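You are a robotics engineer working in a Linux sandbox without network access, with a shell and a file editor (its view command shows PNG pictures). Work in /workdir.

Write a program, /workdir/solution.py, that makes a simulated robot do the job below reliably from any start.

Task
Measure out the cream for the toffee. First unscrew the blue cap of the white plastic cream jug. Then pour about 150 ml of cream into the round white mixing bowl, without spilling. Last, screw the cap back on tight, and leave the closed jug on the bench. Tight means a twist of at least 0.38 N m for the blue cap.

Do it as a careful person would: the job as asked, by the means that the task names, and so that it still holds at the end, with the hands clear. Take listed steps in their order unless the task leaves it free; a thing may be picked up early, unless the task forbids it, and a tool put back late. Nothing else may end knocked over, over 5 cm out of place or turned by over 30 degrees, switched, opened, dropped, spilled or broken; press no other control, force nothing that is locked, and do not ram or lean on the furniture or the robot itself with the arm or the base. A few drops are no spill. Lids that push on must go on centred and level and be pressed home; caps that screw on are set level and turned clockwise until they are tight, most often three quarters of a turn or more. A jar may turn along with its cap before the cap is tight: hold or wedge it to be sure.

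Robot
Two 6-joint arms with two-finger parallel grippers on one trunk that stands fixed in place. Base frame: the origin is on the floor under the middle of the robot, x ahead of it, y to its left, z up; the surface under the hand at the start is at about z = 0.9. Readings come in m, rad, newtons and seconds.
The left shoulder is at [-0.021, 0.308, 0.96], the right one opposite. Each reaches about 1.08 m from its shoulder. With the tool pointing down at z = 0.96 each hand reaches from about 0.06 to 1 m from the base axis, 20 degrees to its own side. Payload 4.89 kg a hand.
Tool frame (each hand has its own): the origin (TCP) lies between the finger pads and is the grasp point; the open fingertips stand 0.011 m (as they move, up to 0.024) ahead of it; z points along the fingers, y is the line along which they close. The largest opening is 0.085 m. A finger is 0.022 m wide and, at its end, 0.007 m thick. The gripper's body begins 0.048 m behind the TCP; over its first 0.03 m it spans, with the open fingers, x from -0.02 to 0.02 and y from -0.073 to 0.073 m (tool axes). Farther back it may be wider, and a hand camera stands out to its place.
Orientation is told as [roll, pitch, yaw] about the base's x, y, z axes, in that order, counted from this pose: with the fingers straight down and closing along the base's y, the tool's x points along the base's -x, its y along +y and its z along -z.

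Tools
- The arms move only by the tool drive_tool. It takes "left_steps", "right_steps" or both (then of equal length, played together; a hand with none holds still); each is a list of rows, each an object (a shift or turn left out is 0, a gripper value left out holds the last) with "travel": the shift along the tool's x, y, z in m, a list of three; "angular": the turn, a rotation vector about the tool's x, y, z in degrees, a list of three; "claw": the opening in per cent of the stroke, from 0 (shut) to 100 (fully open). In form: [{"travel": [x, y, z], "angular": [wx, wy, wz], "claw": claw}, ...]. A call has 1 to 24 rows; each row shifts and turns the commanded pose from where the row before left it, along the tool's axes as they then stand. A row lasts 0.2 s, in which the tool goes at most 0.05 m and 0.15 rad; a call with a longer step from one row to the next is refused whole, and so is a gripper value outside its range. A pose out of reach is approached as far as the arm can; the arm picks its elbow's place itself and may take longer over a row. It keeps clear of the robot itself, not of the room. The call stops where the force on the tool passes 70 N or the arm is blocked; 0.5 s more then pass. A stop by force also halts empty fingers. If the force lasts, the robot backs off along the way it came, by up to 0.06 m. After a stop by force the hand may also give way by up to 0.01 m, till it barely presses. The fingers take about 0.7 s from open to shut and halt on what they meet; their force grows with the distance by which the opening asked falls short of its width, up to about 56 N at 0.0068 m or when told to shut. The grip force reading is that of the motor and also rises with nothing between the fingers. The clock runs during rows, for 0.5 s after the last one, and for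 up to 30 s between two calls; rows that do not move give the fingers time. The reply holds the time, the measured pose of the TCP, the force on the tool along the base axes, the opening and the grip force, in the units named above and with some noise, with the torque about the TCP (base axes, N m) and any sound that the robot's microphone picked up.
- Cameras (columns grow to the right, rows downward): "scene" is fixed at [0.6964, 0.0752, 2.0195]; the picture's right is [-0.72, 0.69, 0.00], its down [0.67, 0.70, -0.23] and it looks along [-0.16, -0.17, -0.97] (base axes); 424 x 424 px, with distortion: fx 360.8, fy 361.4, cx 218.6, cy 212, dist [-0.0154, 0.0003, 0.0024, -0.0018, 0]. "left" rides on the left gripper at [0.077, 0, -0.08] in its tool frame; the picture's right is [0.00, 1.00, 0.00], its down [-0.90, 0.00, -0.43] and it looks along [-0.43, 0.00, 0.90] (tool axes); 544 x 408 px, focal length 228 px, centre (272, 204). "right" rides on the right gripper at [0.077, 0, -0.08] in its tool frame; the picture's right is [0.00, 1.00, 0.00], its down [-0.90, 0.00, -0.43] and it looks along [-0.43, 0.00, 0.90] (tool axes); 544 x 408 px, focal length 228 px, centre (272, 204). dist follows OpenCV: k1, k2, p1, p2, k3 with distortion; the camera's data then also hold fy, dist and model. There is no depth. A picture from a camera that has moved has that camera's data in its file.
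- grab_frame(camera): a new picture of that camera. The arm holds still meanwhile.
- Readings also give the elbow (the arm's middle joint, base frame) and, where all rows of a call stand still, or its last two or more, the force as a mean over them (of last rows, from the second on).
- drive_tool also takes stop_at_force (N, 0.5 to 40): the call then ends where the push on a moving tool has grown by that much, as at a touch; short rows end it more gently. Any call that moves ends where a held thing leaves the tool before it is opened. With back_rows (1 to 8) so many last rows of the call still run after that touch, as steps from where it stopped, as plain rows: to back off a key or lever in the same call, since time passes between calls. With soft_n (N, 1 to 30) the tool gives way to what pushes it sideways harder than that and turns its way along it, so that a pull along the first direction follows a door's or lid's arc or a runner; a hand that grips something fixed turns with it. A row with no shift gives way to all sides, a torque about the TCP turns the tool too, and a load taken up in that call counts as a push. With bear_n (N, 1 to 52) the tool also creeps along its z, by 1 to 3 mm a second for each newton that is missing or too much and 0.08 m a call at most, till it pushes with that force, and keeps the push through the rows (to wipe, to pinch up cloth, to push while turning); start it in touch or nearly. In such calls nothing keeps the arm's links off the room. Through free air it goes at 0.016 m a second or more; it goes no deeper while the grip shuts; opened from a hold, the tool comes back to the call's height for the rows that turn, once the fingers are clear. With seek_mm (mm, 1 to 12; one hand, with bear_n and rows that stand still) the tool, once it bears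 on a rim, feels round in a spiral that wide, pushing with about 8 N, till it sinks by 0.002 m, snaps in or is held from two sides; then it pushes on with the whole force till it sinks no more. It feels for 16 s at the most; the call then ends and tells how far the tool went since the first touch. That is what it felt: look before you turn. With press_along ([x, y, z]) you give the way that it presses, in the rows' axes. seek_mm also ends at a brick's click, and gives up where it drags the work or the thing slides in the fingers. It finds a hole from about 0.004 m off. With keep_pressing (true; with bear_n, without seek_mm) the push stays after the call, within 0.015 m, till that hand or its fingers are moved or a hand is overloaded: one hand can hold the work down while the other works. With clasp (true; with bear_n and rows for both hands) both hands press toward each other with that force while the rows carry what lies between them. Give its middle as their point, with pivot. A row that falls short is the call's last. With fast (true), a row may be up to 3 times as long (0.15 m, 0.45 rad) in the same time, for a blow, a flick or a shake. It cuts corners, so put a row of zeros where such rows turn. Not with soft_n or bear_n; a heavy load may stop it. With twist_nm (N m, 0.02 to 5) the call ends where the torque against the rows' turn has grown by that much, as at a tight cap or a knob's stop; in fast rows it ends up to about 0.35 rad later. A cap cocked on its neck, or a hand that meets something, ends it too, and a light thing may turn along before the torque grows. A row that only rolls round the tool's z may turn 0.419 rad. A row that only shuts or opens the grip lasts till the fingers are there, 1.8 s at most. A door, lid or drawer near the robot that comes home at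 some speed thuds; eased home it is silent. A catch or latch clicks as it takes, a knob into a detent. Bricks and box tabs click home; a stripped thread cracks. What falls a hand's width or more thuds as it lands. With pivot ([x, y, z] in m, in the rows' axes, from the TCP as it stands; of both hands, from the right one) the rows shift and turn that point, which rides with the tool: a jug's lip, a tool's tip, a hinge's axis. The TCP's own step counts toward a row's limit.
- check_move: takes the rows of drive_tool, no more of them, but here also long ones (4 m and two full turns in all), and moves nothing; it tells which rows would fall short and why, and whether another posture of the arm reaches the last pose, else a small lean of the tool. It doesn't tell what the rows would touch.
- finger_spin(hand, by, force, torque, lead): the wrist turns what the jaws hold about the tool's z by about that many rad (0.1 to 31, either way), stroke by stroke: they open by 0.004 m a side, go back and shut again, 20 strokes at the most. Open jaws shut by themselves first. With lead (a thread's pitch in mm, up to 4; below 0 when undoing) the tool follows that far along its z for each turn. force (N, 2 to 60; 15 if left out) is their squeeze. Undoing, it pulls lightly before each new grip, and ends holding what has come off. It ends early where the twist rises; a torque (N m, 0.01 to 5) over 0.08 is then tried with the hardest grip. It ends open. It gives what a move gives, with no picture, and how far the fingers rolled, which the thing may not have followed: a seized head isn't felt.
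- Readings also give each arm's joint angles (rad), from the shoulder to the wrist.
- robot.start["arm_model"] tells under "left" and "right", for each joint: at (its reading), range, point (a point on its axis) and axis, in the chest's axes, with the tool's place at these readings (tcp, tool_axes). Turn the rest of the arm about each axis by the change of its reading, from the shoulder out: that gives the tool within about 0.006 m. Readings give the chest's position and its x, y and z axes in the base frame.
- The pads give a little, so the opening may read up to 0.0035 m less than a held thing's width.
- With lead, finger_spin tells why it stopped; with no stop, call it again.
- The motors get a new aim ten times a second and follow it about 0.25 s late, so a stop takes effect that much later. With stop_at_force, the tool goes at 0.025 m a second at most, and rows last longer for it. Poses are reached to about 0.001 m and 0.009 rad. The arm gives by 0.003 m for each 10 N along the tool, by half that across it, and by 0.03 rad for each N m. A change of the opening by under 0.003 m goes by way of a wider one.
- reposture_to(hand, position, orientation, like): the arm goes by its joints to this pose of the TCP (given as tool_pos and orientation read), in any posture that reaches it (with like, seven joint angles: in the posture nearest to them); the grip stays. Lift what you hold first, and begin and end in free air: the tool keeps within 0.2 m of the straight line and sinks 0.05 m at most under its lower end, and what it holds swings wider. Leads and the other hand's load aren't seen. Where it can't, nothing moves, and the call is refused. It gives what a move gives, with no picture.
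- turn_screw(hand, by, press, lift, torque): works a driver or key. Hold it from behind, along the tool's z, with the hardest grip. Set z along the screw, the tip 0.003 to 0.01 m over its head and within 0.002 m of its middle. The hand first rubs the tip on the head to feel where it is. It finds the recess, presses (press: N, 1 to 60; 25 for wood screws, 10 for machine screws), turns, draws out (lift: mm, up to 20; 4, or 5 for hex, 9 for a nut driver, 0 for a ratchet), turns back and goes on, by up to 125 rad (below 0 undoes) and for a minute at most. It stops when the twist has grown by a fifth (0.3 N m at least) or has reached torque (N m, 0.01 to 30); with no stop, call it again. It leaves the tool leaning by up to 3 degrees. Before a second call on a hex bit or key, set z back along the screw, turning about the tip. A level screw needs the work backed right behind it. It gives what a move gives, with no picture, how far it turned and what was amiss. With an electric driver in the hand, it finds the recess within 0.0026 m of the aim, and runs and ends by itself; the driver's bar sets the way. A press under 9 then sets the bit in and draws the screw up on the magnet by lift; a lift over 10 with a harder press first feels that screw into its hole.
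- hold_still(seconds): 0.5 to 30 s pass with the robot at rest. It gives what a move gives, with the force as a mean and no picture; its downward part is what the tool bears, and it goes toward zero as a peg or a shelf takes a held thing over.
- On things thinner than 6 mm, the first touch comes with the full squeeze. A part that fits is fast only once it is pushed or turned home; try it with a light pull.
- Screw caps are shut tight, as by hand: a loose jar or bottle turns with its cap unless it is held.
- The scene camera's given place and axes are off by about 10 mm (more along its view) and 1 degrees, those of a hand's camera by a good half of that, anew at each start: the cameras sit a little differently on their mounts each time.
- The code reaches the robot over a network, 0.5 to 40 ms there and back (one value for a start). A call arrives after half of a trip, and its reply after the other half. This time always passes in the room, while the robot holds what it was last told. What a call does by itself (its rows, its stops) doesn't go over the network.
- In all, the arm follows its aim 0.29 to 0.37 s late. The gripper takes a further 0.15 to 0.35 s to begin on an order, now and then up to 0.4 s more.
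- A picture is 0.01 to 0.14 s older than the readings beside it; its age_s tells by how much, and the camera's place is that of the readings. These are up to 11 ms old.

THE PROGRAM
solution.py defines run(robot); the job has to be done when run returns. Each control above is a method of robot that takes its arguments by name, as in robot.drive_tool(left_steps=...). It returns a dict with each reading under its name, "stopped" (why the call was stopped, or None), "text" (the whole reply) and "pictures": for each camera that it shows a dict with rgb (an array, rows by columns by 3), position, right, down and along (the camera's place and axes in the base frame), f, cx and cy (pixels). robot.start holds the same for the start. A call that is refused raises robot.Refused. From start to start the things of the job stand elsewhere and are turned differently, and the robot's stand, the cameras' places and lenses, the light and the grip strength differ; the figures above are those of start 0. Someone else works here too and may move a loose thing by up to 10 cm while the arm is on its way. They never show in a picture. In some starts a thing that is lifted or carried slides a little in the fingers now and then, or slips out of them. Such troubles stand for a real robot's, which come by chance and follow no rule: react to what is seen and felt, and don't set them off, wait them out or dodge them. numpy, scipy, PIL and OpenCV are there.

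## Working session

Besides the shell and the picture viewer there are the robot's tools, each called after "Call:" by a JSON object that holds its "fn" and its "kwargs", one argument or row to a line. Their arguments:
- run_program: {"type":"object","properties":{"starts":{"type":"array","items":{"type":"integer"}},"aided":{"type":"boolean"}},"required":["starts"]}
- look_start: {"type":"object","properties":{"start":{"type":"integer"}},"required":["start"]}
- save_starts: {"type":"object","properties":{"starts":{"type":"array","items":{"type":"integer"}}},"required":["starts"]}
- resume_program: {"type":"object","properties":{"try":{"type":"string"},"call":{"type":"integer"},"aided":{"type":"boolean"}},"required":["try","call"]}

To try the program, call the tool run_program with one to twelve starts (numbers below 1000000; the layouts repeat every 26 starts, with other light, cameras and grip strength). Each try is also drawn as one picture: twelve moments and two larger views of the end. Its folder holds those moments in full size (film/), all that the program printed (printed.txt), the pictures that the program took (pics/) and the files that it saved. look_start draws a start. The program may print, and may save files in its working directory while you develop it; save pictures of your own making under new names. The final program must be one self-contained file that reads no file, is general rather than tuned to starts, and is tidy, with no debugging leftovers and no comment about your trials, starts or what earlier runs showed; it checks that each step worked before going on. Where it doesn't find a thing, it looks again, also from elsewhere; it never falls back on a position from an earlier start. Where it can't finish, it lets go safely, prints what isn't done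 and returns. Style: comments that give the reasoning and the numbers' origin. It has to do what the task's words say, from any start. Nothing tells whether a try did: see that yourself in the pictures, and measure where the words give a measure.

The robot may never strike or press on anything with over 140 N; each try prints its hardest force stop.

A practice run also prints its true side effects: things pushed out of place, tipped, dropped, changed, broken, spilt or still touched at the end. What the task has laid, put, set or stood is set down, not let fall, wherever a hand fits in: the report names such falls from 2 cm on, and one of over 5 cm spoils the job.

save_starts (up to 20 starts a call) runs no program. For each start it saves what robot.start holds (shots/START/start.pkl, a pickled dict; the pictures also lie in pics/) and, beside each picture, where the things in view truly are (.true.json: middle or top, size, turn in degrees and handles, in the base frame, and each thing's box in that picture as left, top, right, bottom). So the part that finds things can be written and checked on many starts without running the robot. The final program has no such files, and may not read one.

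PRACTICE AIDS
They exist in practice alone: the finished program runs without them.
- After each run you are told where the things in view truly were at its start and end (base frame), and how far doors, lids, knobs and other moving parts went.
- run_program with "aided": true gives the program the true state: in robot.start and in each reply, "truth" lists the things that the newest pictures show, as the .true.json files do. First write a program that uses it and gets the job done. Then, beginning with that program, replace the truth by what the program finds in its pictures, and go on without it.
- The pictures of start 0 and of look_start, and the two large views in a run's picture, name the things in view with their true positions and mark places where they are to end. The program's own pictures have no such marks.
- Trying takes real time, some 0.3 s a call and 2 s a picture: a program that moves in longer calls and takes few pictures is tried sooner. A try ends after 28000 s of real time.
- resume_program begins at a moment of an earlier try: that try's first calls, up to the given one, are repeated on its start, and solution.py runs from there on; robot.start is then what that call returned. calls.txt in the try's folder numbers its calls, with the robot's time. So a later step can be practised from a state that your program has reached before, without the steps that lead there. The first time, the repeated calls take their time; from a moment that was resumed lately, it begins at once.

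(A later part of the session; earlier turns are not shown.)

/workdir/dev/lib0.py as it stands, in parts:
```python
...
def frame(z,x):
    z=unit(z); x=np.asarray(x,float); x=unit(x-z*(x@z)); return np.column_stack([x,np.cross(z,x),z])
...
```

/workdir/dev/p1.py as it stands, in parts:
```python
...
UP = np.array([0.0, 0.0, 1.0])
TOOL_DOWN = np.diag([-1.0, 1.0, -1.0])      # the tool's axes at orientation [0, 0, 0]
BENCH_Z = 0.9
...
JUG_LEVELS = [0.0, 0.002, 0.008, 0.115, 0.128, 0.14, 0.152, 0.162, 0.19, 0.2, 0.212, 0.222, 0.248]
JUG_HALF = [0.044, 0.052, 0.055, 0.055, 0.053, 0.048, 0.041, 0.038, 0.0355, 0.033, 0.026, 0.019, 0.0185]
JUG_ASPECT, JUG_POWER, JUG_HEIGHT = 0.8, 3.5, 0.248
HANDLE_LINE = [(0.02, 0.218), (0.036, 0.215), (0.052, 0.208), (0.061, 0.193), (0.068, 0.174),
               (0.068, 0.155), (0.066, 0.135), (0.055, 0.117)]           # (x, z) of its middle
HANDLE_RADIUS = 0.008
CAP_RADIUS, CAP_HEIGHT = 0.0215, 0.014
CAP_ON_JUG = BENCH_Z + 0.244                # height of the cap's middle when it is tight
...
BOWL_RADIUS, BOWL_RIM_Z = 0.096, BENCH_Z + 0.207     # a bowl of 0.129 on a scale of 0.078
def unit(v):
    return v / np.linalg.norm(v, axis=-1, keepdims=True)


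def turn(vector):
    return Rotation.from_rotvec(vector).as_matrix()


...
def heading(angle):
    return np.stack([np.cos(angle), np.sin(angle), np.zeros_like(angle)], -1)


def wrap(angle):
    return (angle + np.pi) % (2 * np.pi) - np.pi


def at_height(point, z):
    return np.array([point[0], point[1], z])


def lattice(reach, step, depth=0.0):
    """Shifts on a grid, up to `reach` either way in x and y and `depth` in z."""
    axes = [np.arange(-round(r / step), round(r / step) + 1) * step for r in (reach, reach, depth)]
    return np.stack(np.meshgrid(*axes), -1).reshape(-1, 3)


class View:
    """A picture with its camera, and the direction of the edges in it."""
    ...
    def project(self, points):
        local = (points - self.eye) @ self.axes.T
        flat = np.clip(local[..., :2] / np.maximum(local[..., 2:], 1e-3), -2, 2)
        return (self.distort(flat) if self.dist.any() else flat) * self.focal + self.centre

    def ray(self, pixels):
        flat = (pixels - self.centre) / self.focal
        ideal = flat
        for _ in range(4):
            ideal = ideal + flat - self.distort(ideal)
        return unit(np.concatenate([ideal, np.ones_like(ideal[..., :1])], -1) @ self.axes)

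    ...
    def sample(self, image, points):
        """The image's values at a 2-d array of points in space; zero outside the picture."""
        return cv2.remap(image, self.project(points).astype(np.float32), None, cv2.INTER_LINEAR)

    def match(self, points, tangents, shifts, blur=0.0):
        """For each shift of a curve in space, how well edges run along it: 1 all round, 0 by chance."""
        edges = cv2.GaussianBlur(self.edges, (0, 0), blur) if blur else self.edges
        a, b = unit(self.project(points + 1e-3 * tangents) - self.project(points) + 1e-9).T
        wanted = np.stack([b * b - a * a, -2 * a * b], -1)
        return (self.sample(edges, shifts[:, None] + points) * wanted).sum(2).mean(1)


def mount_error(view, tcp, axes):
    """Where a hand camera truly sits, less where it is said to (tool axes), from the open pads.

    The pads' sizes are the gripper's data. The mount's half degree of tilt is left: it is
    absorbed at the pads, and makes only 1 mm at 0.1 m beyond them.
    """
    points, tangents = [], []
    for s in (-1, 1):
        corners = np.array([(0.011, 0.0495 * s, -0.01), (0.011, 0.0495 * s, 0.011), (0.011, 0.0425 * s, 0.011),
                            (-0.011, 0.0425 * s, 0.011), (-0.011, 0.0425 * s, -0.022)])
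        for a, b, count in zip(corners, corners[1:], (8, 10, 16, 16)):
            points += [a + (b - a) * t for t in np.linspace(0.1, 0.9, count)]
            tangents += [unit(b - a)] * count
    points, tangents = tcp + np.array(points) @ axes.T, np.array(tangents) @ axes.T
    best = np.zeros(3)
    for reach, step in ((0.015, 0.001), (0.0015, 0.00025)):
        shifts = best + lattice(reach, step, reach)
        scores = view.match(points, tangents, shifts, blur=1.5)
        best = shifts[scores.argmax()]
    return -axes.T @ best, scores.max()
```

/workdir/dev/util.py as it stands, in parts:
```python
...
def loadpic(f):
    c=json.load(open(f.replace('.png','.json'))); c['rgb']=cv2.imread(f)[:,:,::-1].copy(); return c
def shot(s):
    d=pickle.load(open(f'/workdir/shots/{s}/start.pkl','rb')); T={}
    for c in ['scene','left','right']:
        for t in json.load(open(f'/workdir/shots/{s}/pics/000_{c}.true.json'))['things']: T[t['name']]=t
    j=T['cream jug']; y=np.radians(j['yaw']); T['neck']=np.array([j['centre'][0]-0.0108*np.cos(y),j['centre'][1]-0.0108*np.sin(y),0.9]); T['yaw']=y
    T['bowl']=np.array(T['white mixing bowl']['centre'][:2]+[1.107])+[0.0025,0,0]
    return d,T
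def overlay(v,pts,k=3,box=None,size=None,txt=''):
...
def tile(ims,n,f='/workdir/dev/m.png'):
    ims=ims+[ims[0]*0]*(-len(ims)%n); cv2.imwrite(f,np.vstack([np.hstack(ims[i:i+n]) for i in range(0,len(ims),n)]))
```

View /workdir/dev/m.png

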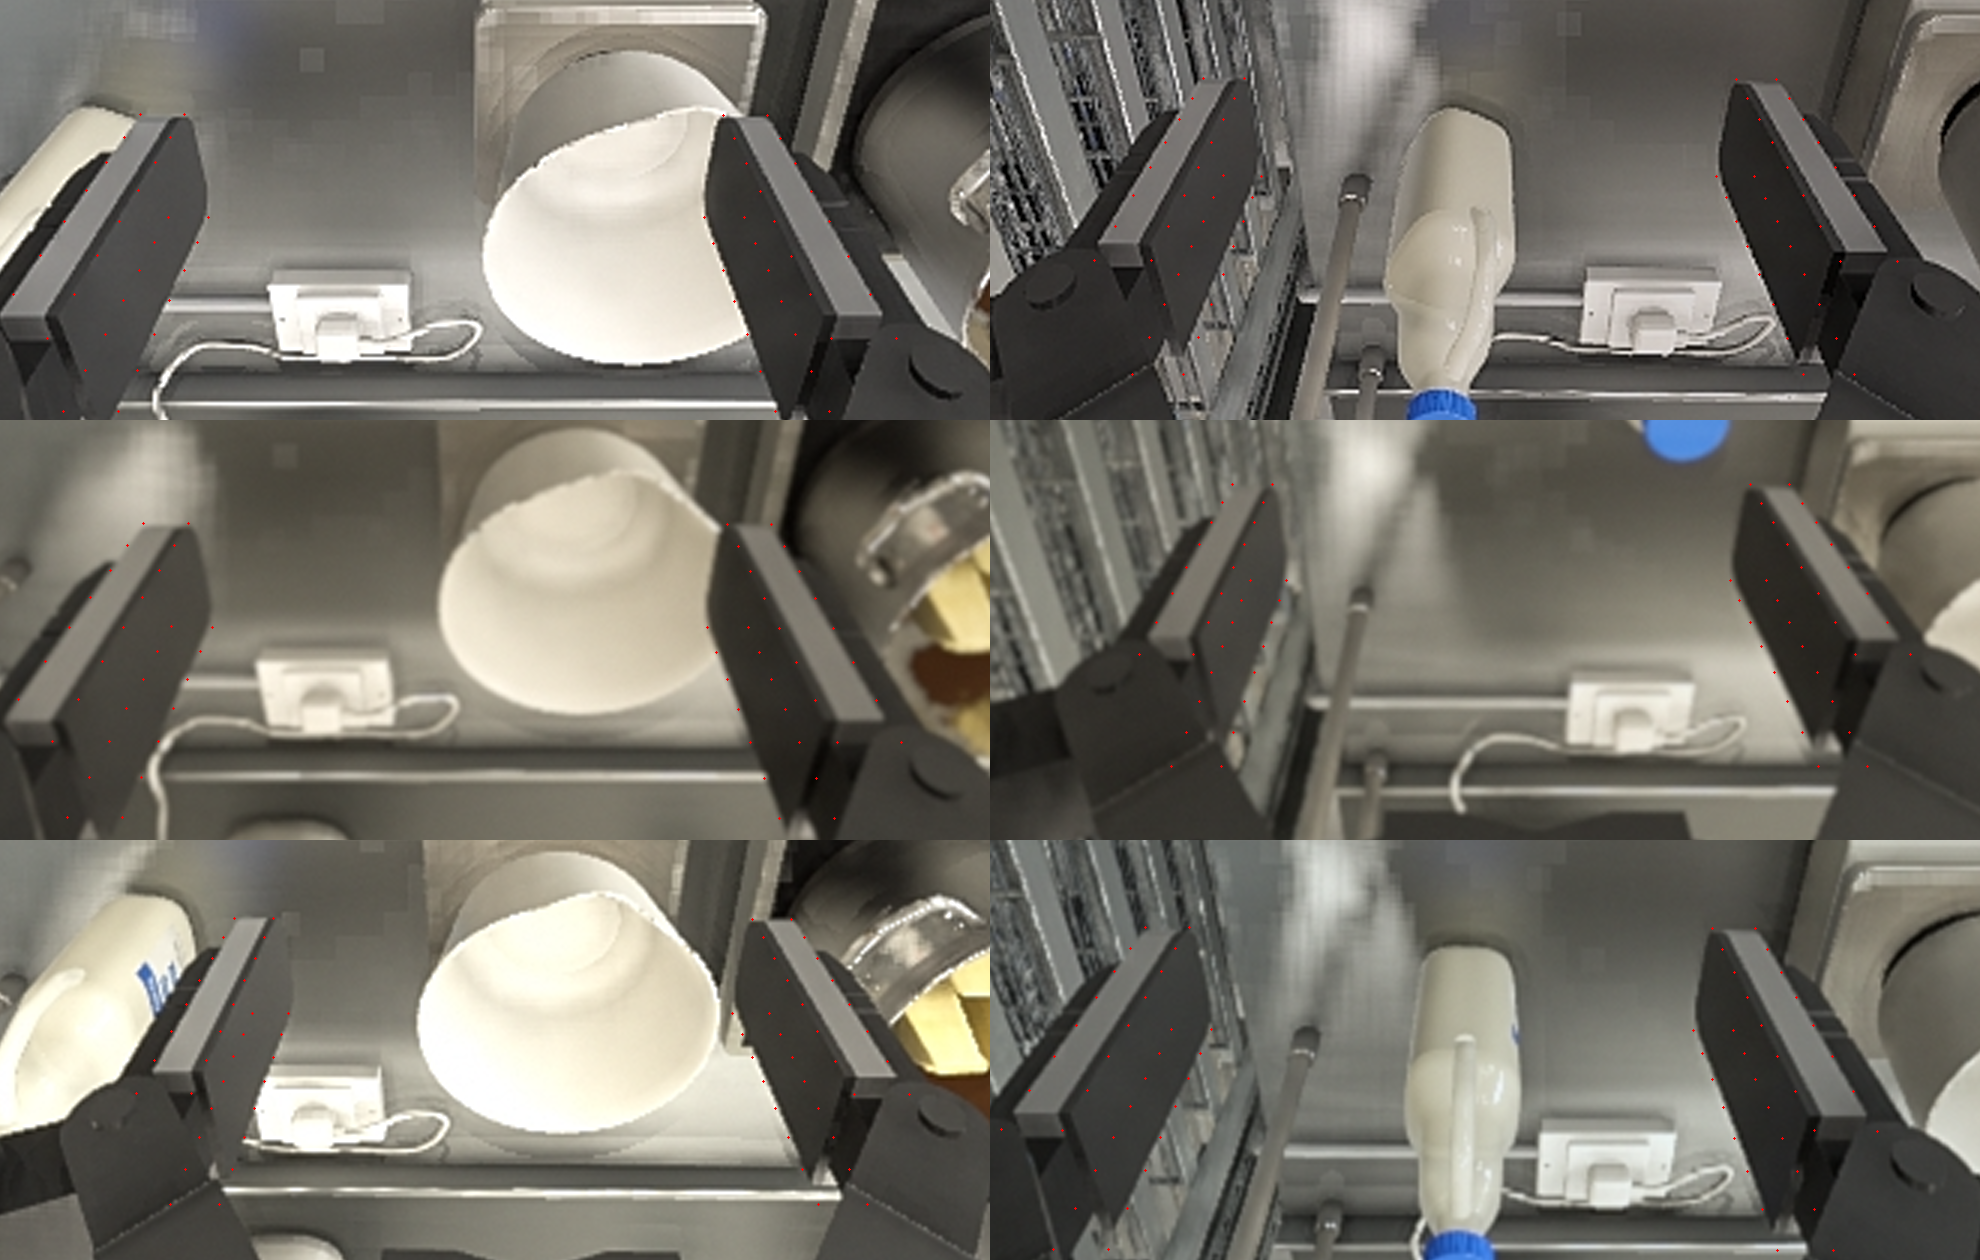

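```bash
cd /workdir; python3 - <<'E'
s=open('dev/p1.py').read()
s=s.replace("""        return (self.sample(edges, shifts[:, None] + points) * wanted).sum(2).mean(1)
""","""        return np.concatenate([(self.sample(edges, shifts[i:i + 2000, None] + points) * wanted).sum(2).mean(1)
                               for i in range(0, len(shifts), 2000)])
""").replace("((0.015, 0.001), (0.0015, 0.00025))","((0.024, 0.0015), (0.003, 0.0003))")
s+='''

def circle(radius, count):
    angles = np.linspace(0, 2 * np.pi, count, endpoint=False)
    return radius * heading(angles), heading(angles + np.pi / 2)


CAP_EDGES = np.vstack([circle(CAP_RADIUS, 90)[0] + s * CAP_HEIGHT / 2 * UP for s in (-1, 1)])
COMPASS = circle(1.0, 32)[0][:, :2]


def blue_patches(view):
    """Each deep blue patch, largest first, as how far it reaches (px) in every compass direction.

    The arms' pale blue covers have nearly as much green as blue, and so drop out.
    """
    red, green, blue = np.moveaxis(cv2.GaussianBlur(view.rgb, (0, 0), 0.7), 2, 0)
    depth = blue - (red + green) / 2
    mask = (depth > 35) & (blue > 1.25 * green) & (blue > 1.5 * red)
    count, labels, stats, _ = cv2.connectedComponentsWithStats(mask.astype(np.uint8))
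    patches = []
    for label in sorted(range(1, count), key=lambda i: -stats[i, 4]):
        if stats[label, 4] < 40:
            break
        # The outline is taken at a fixed share of the patch's own colour, to a quarter pixel.
        x, y, width, height = stats[label, :4]
        window = np.s_[max(y - 3, 0):y + height + 3, max(x - 3, 0):x + width + 3]
        near = ndimage.binary_dilation(labels[window] == label, iterations=2)
        fine = cv2.resize(depth[window] * near, None, fx=4, fy=4) > 0.42 * np.median(depth[labels == label])
        contours = cv2.findContours(fine.astype(np.uint8), cv2.RETR_EXTERNAL, cv2.CHAIN_APPROX_NONE)[0]
        contour = max(contours, key=cv2.contourArea)
        if cv2.contourArea(contour) > 0.85 * cv2.contourArea(cv2.convexHull(contour)):
            pixels = (contour[:, 0] + 0.5) / 4 - 0.5 + [window[1].start, window[0].start]
            patches.append((pixels @ COMPASS.T).max(0))
    return patches


def fit_cap(view, patch, z=None, lean_about=None):
    """The cap that best gives a patch's outline: its middle, its lean, and the misfit in radii.

    It is level unless an axis is given for it to lean about; its size gives the height unless z does.
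    """
    pixel = 2 * patch @ COMPASS / len(COMPASS)
    start = view.eye + view.ray(pixel) * view.focal[0] * CAP_RADIUS / patch.mean()

    def misfit(v):
        edges = CAP_EDGES if lean_about is None else CAP_EDGES @ turn(v[3] * lean_about).T
        middle = v[:3] if z is None else at_height(v, z)
        return (view.project(middle + edges) @ COMPASS.T).max(0) - patch

    fit = optimize.least_squares(misfit, np.append(start, 0.0), x_scale=[1e-3, 1e-3, 1e-3, 0.03], loss="soft_l1")
    middle = fit.x[:3] if z is None else at_height(fit.x, z)
    return middle, fit.x[3], np.sqrt(np.mean(fit.fun ** 2)) / patch.mean()


def fit_bowl(view, near, reach):
    """The middle of the bowl's rim within `reach` of a point, and how well it fits."""
    rim, tangents = circle(BOWL_RADIUS, 90)
    best = at_height(near, BOWL_RIM_Z)
    for reach, step in ((reach, 0.004), (0.005, 0.001)):
        shifts = lattice(reach, step)
        scores = view.match(best + rim, tangents, shifts)
        best = best + shifts[scores.argmax()]
    return best, scores.max()


def jug_excess(points):
    """How far points (jug frame) lie outside the jug's body, sideways; below zero inside."""
    x, y, z = np.moveaxis(points, -1, 0)
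    size = (abs(x) ** JUG_POWER + abs(y / JUG_ASPECT) ** JUG_POWER) ** (1 / JUG_POWER)
    return size - np.interp(z, JUG_LEVELS, JUG_HALF, left=0, right=0)


def jug_surface():
    """Points and normals of the body on a grid of level by angle, and of the handle's middle line."""
    levels = np.linspace(0, JUG_HEIGHT, 100)
    ring = heading(np.linspace(0, 2 * np.pi, 121))
    ring = ring / np.linalg.norm(ring, JUG_POWER, axis=1, keepdims=True) * [1, JUG_ASPECT, 0]
    body = np.interp(levels, JUG_LEVELS, JUG_HALF)[:, None, None] * ring + levels[:, None, None] * UP
    normals = unit(np.cross(np.gradient(body, axis=1), np.gradient(body, axis=0)))
    knots = np.insert(np.array(HANDLE_LINE), 1, 0, axis=1)
    handle = np.vstack([np.linspace(a, b, 8, endpoint=False) for a, b in zip(knots, knots[1:])])
    return body, normals, handle


JUG_BODY, JUG_NORMALS, JUG_HANDLE = jug_surface()


def jug_outline(eye, place, yaw, capped):
    """The edges that an upright jug shows to a camera: points and tangents in the base frame."""
    spin = turn(yaw * UP)
    eye = (eye - place) @ spin
    # The body's outline is where its surface turns away from the camera.
    facing = ((eye - JUG_BODY) * JUG_NORMALS).sum(2) > 0
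    grazing = np.zeros_like(facing)
    grazing[1:] |= facing[1:] != facing[:-1]
    grazing[:, 1:] |= facing[:, 1:] != facing[:, :-1]
    along = unit(np.gradient(JUG_HANDLE, axis=0))
    across = HANDLE_RADIUS * unit(np.cross(along, eye - JUG_HANDLE))
    points = [JUG_BODY[grazing], JUG_HANDLE + across, JUG_HANDLE - across]
    tangents = [unit(np.cross(JUG_NORMALS[grazing], eye - JUG_BODY[grazing])), along, along]
    if not capped:
        points.append(JUG_BODY[-1])
        tangents.append(unit(np.gradient(JUG_BODY[-1], axis=0)))
    points, tangents = np.vstack(points), np.vstack(tangents)
    # Drop what the body or the cap hides, and thin the rest to an even spacing as it is seen.
    sight = unit(eye - points)
    seen = jug_excess(points[:, None] + sight[:, None] * np.linspace(0, 0.25, 26)[:, None]).min(1) > -0.001
    at_top = points + sight * (JUG_HEIGHT - points[:, 2:]) / sight[:, 2:]
    if capped:
        seen &= np.hypot(at_top[:, 0], at_top[:, 1]) > CAP_RADIUS + 0.002
    keep = np.flatnonzero(seen)[np.unique(np.round(at_top[seen] / 0.002), axis=0, return_index=True)[1]]
    return place + points[keep] @ spin.T, tangents[keep] @ spin.T


def fit_jug(view, place, reach, capped):
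    """Place and yaw of the jug that stands within `reach` of a place, and how well it fits."""
    place, yaw, score = at_height(place, BENCH_Z), 0.0, 0.0
    stages = ((lattice(reach, 0.004), np.arange(-180, 180, 10), 1.0),
              (lattice(0.006, 0.0015), np.arange(-12, 13, 4), 0.0),
              (lattice(0.002, 0.0005), np.arange(-3, 4), 0.0))
    for shifts, turns, blur in stages:
        yaws = yaw + np.radians(turns)
        scores = np.array([view.match(*jug_outline(view.eye, place, a, capped), shifts, blur) for a in yaws])
        i, j = np.unravel_index(scores.argmax(), scores.shape)
        place, yaw, score = place + shifts[j], wrap(yaws[i]), scores[i, j]
    return place, yaw, score
'''
open('dev/p1.py','w').write(s)
E
cat > dev/t_scene.py <<'E'
import sys; sys.path.insert(0,'/workdir/dev')
from util import *; from p1 import *
ims=[]
for s in range(26):
    d,T=shot(s); v=View(d['pictures']['scene']); t0=time.time()
    b,sc=fit_bowl(v,[0.6,0.05],0.35); t1=time.time()
    out=[]
    for p in blue_patches(v):
        m,_,r=fit_cap(v,p,CAP_ON_JUG); out.append((r,m))
    out.sort(key=lambda a:a[0]); m=out[0][1]
    pl,yaw,js=fit_jug(v,m,0.004,True)
    print(s,'bowl',((b-T['bowl'])[:2]*1e3).round(),'%.2f'%sc,'cap',((m-T['neck'])[:2]*1e3).round(),[round(float(o[0]),2) for o in out],'yaw %.0f %.2f'%(np.degrees(wrap(yaw-T['yaw'])),js),((pl-m)[:2]*1e3).round(),'%.1f %.1f'%(t1-t0,time.time()-t1))
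for f,n,y,c in [('006_start23/pics/034_right',(.524,-.126),-24,1),('005_start23/pics/005_right',(.576,-.243),163,1),('005_start23/pics/017_right',(.567,-.131),-23,1),('004_start23/pics/003_right',(.576,-.243),163,1),('004_start23/pics/024_right',(.576,-.243),163,1),('004_start23/pics/006_right',(.576,-.243),163,1),('011_start7/pics/118_right',(.5224,-.1251),-27,0),('011_start7/pics/120_right',(.5224,-.1251),-27,0)]:
    d,T=shot(int(f.split('start')[1].split('/')[0])); v=View(d['pictures']['right']); R=Rotation.from_euler('xyz',d['right_orientation']).as_matrix()@TOOL_DOWN
    e,_=mount_error(v,np.array(d['right_tool_pos']),R); ec=v.axes@R@e
    v=View(loadpic('runs/'+f+'.png')); v.eye+=v.axes.T@ec
    pl,yaw,js=fit_jug(v,np.array(n)+[.01,-.01],0.03,c); m=fit_cap(v,blue_patches(v)[0])
    print(f,((pl[:2]-n)*1e3).round(1),'%.0f %.2f'%(np.degrees(yaw)-y,js),((m[0]-[*n,CAP_ON_JUG])*1e3).round(1),'%.3f'%m[2])
    ims.append(overlay(v,jug_outline(v.eye,pl,yaw,c)[0],3,size=420))
tile(ims,4)
E
python3 dev/t_scene.py
```

```text
0 bowl [-3. -3.] 0.77 cap [ 4. -2.] [0.02] yaw 1 0.73 [-2.  1.] 0.4 0.2
1 bowl [-7. 10.] 0.83 cap [-3. 12.] [0.05] yaw 2 0.55 [-2.  3.] 0.3 0.1
2 bowl [-8. -7.] 0.87 cap [-11.   2.] [0.04] yaw -3 0.76 [-1. -2.] 0.3 0.1
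3 bowl [ 3. 33.] 0.75 cap [ 8. 26.] [0.01] yaw 2 0.66 [0. 4.] 0.3 0.1
4 bowl [  3. -10.] 0.89 cap [ 1. -6.] [0.03] yaw 3 0.74 [ 1. -4.] 0.3 0.1
5 bowl [6. 0.] 0.90 cap [14. -5.] [0.16] yaw 0 0.56 [-3.  4.] 0.3 0.1
6 bowl [-210. -192.] 0.93 cap [ 13. -15.] [0.01, 0.2] yaw -1 0.84 [ 4. -4.] 0.3 0.2
7 bowl [-5.  6.] 0.85 cap [-11.   6.] [0.02] yaw -6 0.60 [-2. -4.] 0.3 0.1
8 bowl [4. 2.] 0.89 cap [3. 0.] [0.03] yaw 0 0.69 [-4. -1.] 0.3 0.1
9 bowl [-10.  -3.] 0.72 cap [-10. -15.] [0.02] yaw -3 0.87 [0. 1.] 0.3 0.2
10 bowl [-5.  2.] 0.87 cap [-5.  2.] [0.03] yaw -1 0.76 [-1.  2.] 0.3 0.1
11 bowl [-19.  -4.] 0.92 cap [-20.   5.] [0.04] yaw 0 0.71 [-3. -4.] 0.3 0.1
12 bowl [ 6. 13.] 0.87 cap [0. 5.] [0.02] yaw -2 0.68 [-1.  2.] 0.3 0.1
13 bowl [-17.   5.] 0.89 cap [-7.  8.] [0.02] yaw 1 0.87 [ 1. -1.] 0.3 0.1
14 bowl [-6.  7.] 0.88 cap [-3. 10.] [0.04] yaw 4 0.68 [-3. -2.] 0.3 0.1
15 bowl [12.  0.] 0.85 cap [ 5. -0.] [0.01] yaw -3 0.76 [ 1. -1.] 0.3 0.1
16 bowl [ 6. 11.] 0.89 cap [13. 10.] [0.04] yaw 2 0.64 [1. 3.] 0.3 0.1
17 bowl [17. -8.] 0.90 cap [25. -7.] [0.03] yaw 2 0.72 [ 2. -3.] 0.3 0.1
18 bowl [-34.   9.] 0.88 cap [-33.   3.] [0.04] yaw -1 0.65 [-3.  2.] 0.3 0.1
19 bowl [ -7. -24.] 0.77 cap [-12. -32.] [0.02] yaw 1 0.85 [ 1. -3.] 0.3 0.1
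20 bowl [-2. 15.] 0.89 cap [-8. 15.] [0.03] yaw 0 0.78 [2. 0.] 0.3 0.1
21 bowl [3. 0.] 0.84 cap [ 1. -5.] [0.02] yaw 2 0.72 [ 0. -2.] 0.3 0.2
22 bowl [-3.  4.] 0.85 cap [-11.  -9.] [0.01] yaw -1 0.73 [0. 1.] 0.3 0.1
23 bowl [-10.   6.] 0.94 cap [-10.  13.] [0.03] yaw -2 0.57 [-3. -2.] 0.3 0.1
24 bowl [-10.  14.] 0.91 cap [ 2. 17.] [0.04] yaw -2 0.65 [-3.  0.] 0.3 0.1
25 bowl [-4. 16.] 0.69 cap [-12.   4.] [0.02] yaw -3 0.76 [-1. -2.] 0.3 0.1
006_start23/pics/034_right [1.  0.5] -2 0.59 [-0.2  0.9 -3. ] 0.017
005_start23/pics/005_right [-0.5 -1.5] -2 0.64 [-0.8  0.1 -2.8] 0.010
005_start23/pics/017_right [ 0.5 -0.5] 1 0.76 [ 1.   2.  -5.3] 0.021
004_start23/pics/003_right [4.5 0. ] -176 0.70 [-0.4  0.6 -3.1] 0.014
004_start23/pics/024_right [-0.  0.] 3 0.76 [-1.4 -3.1 -3. ] 0.011
004_start23/pics/006_right [-1.5 -0.5] -174 0.75 [-1.8  0.5 -1.5] 0.015
011_start7/pics/118_right [-1. -1.] 0 0.48 [ 26.9 -13.2  40.5] 0.022
011_start7/pics/120_right [-1.5 -6.5] 4 0.44 [13.5 27.3 40.9] 0.024
```

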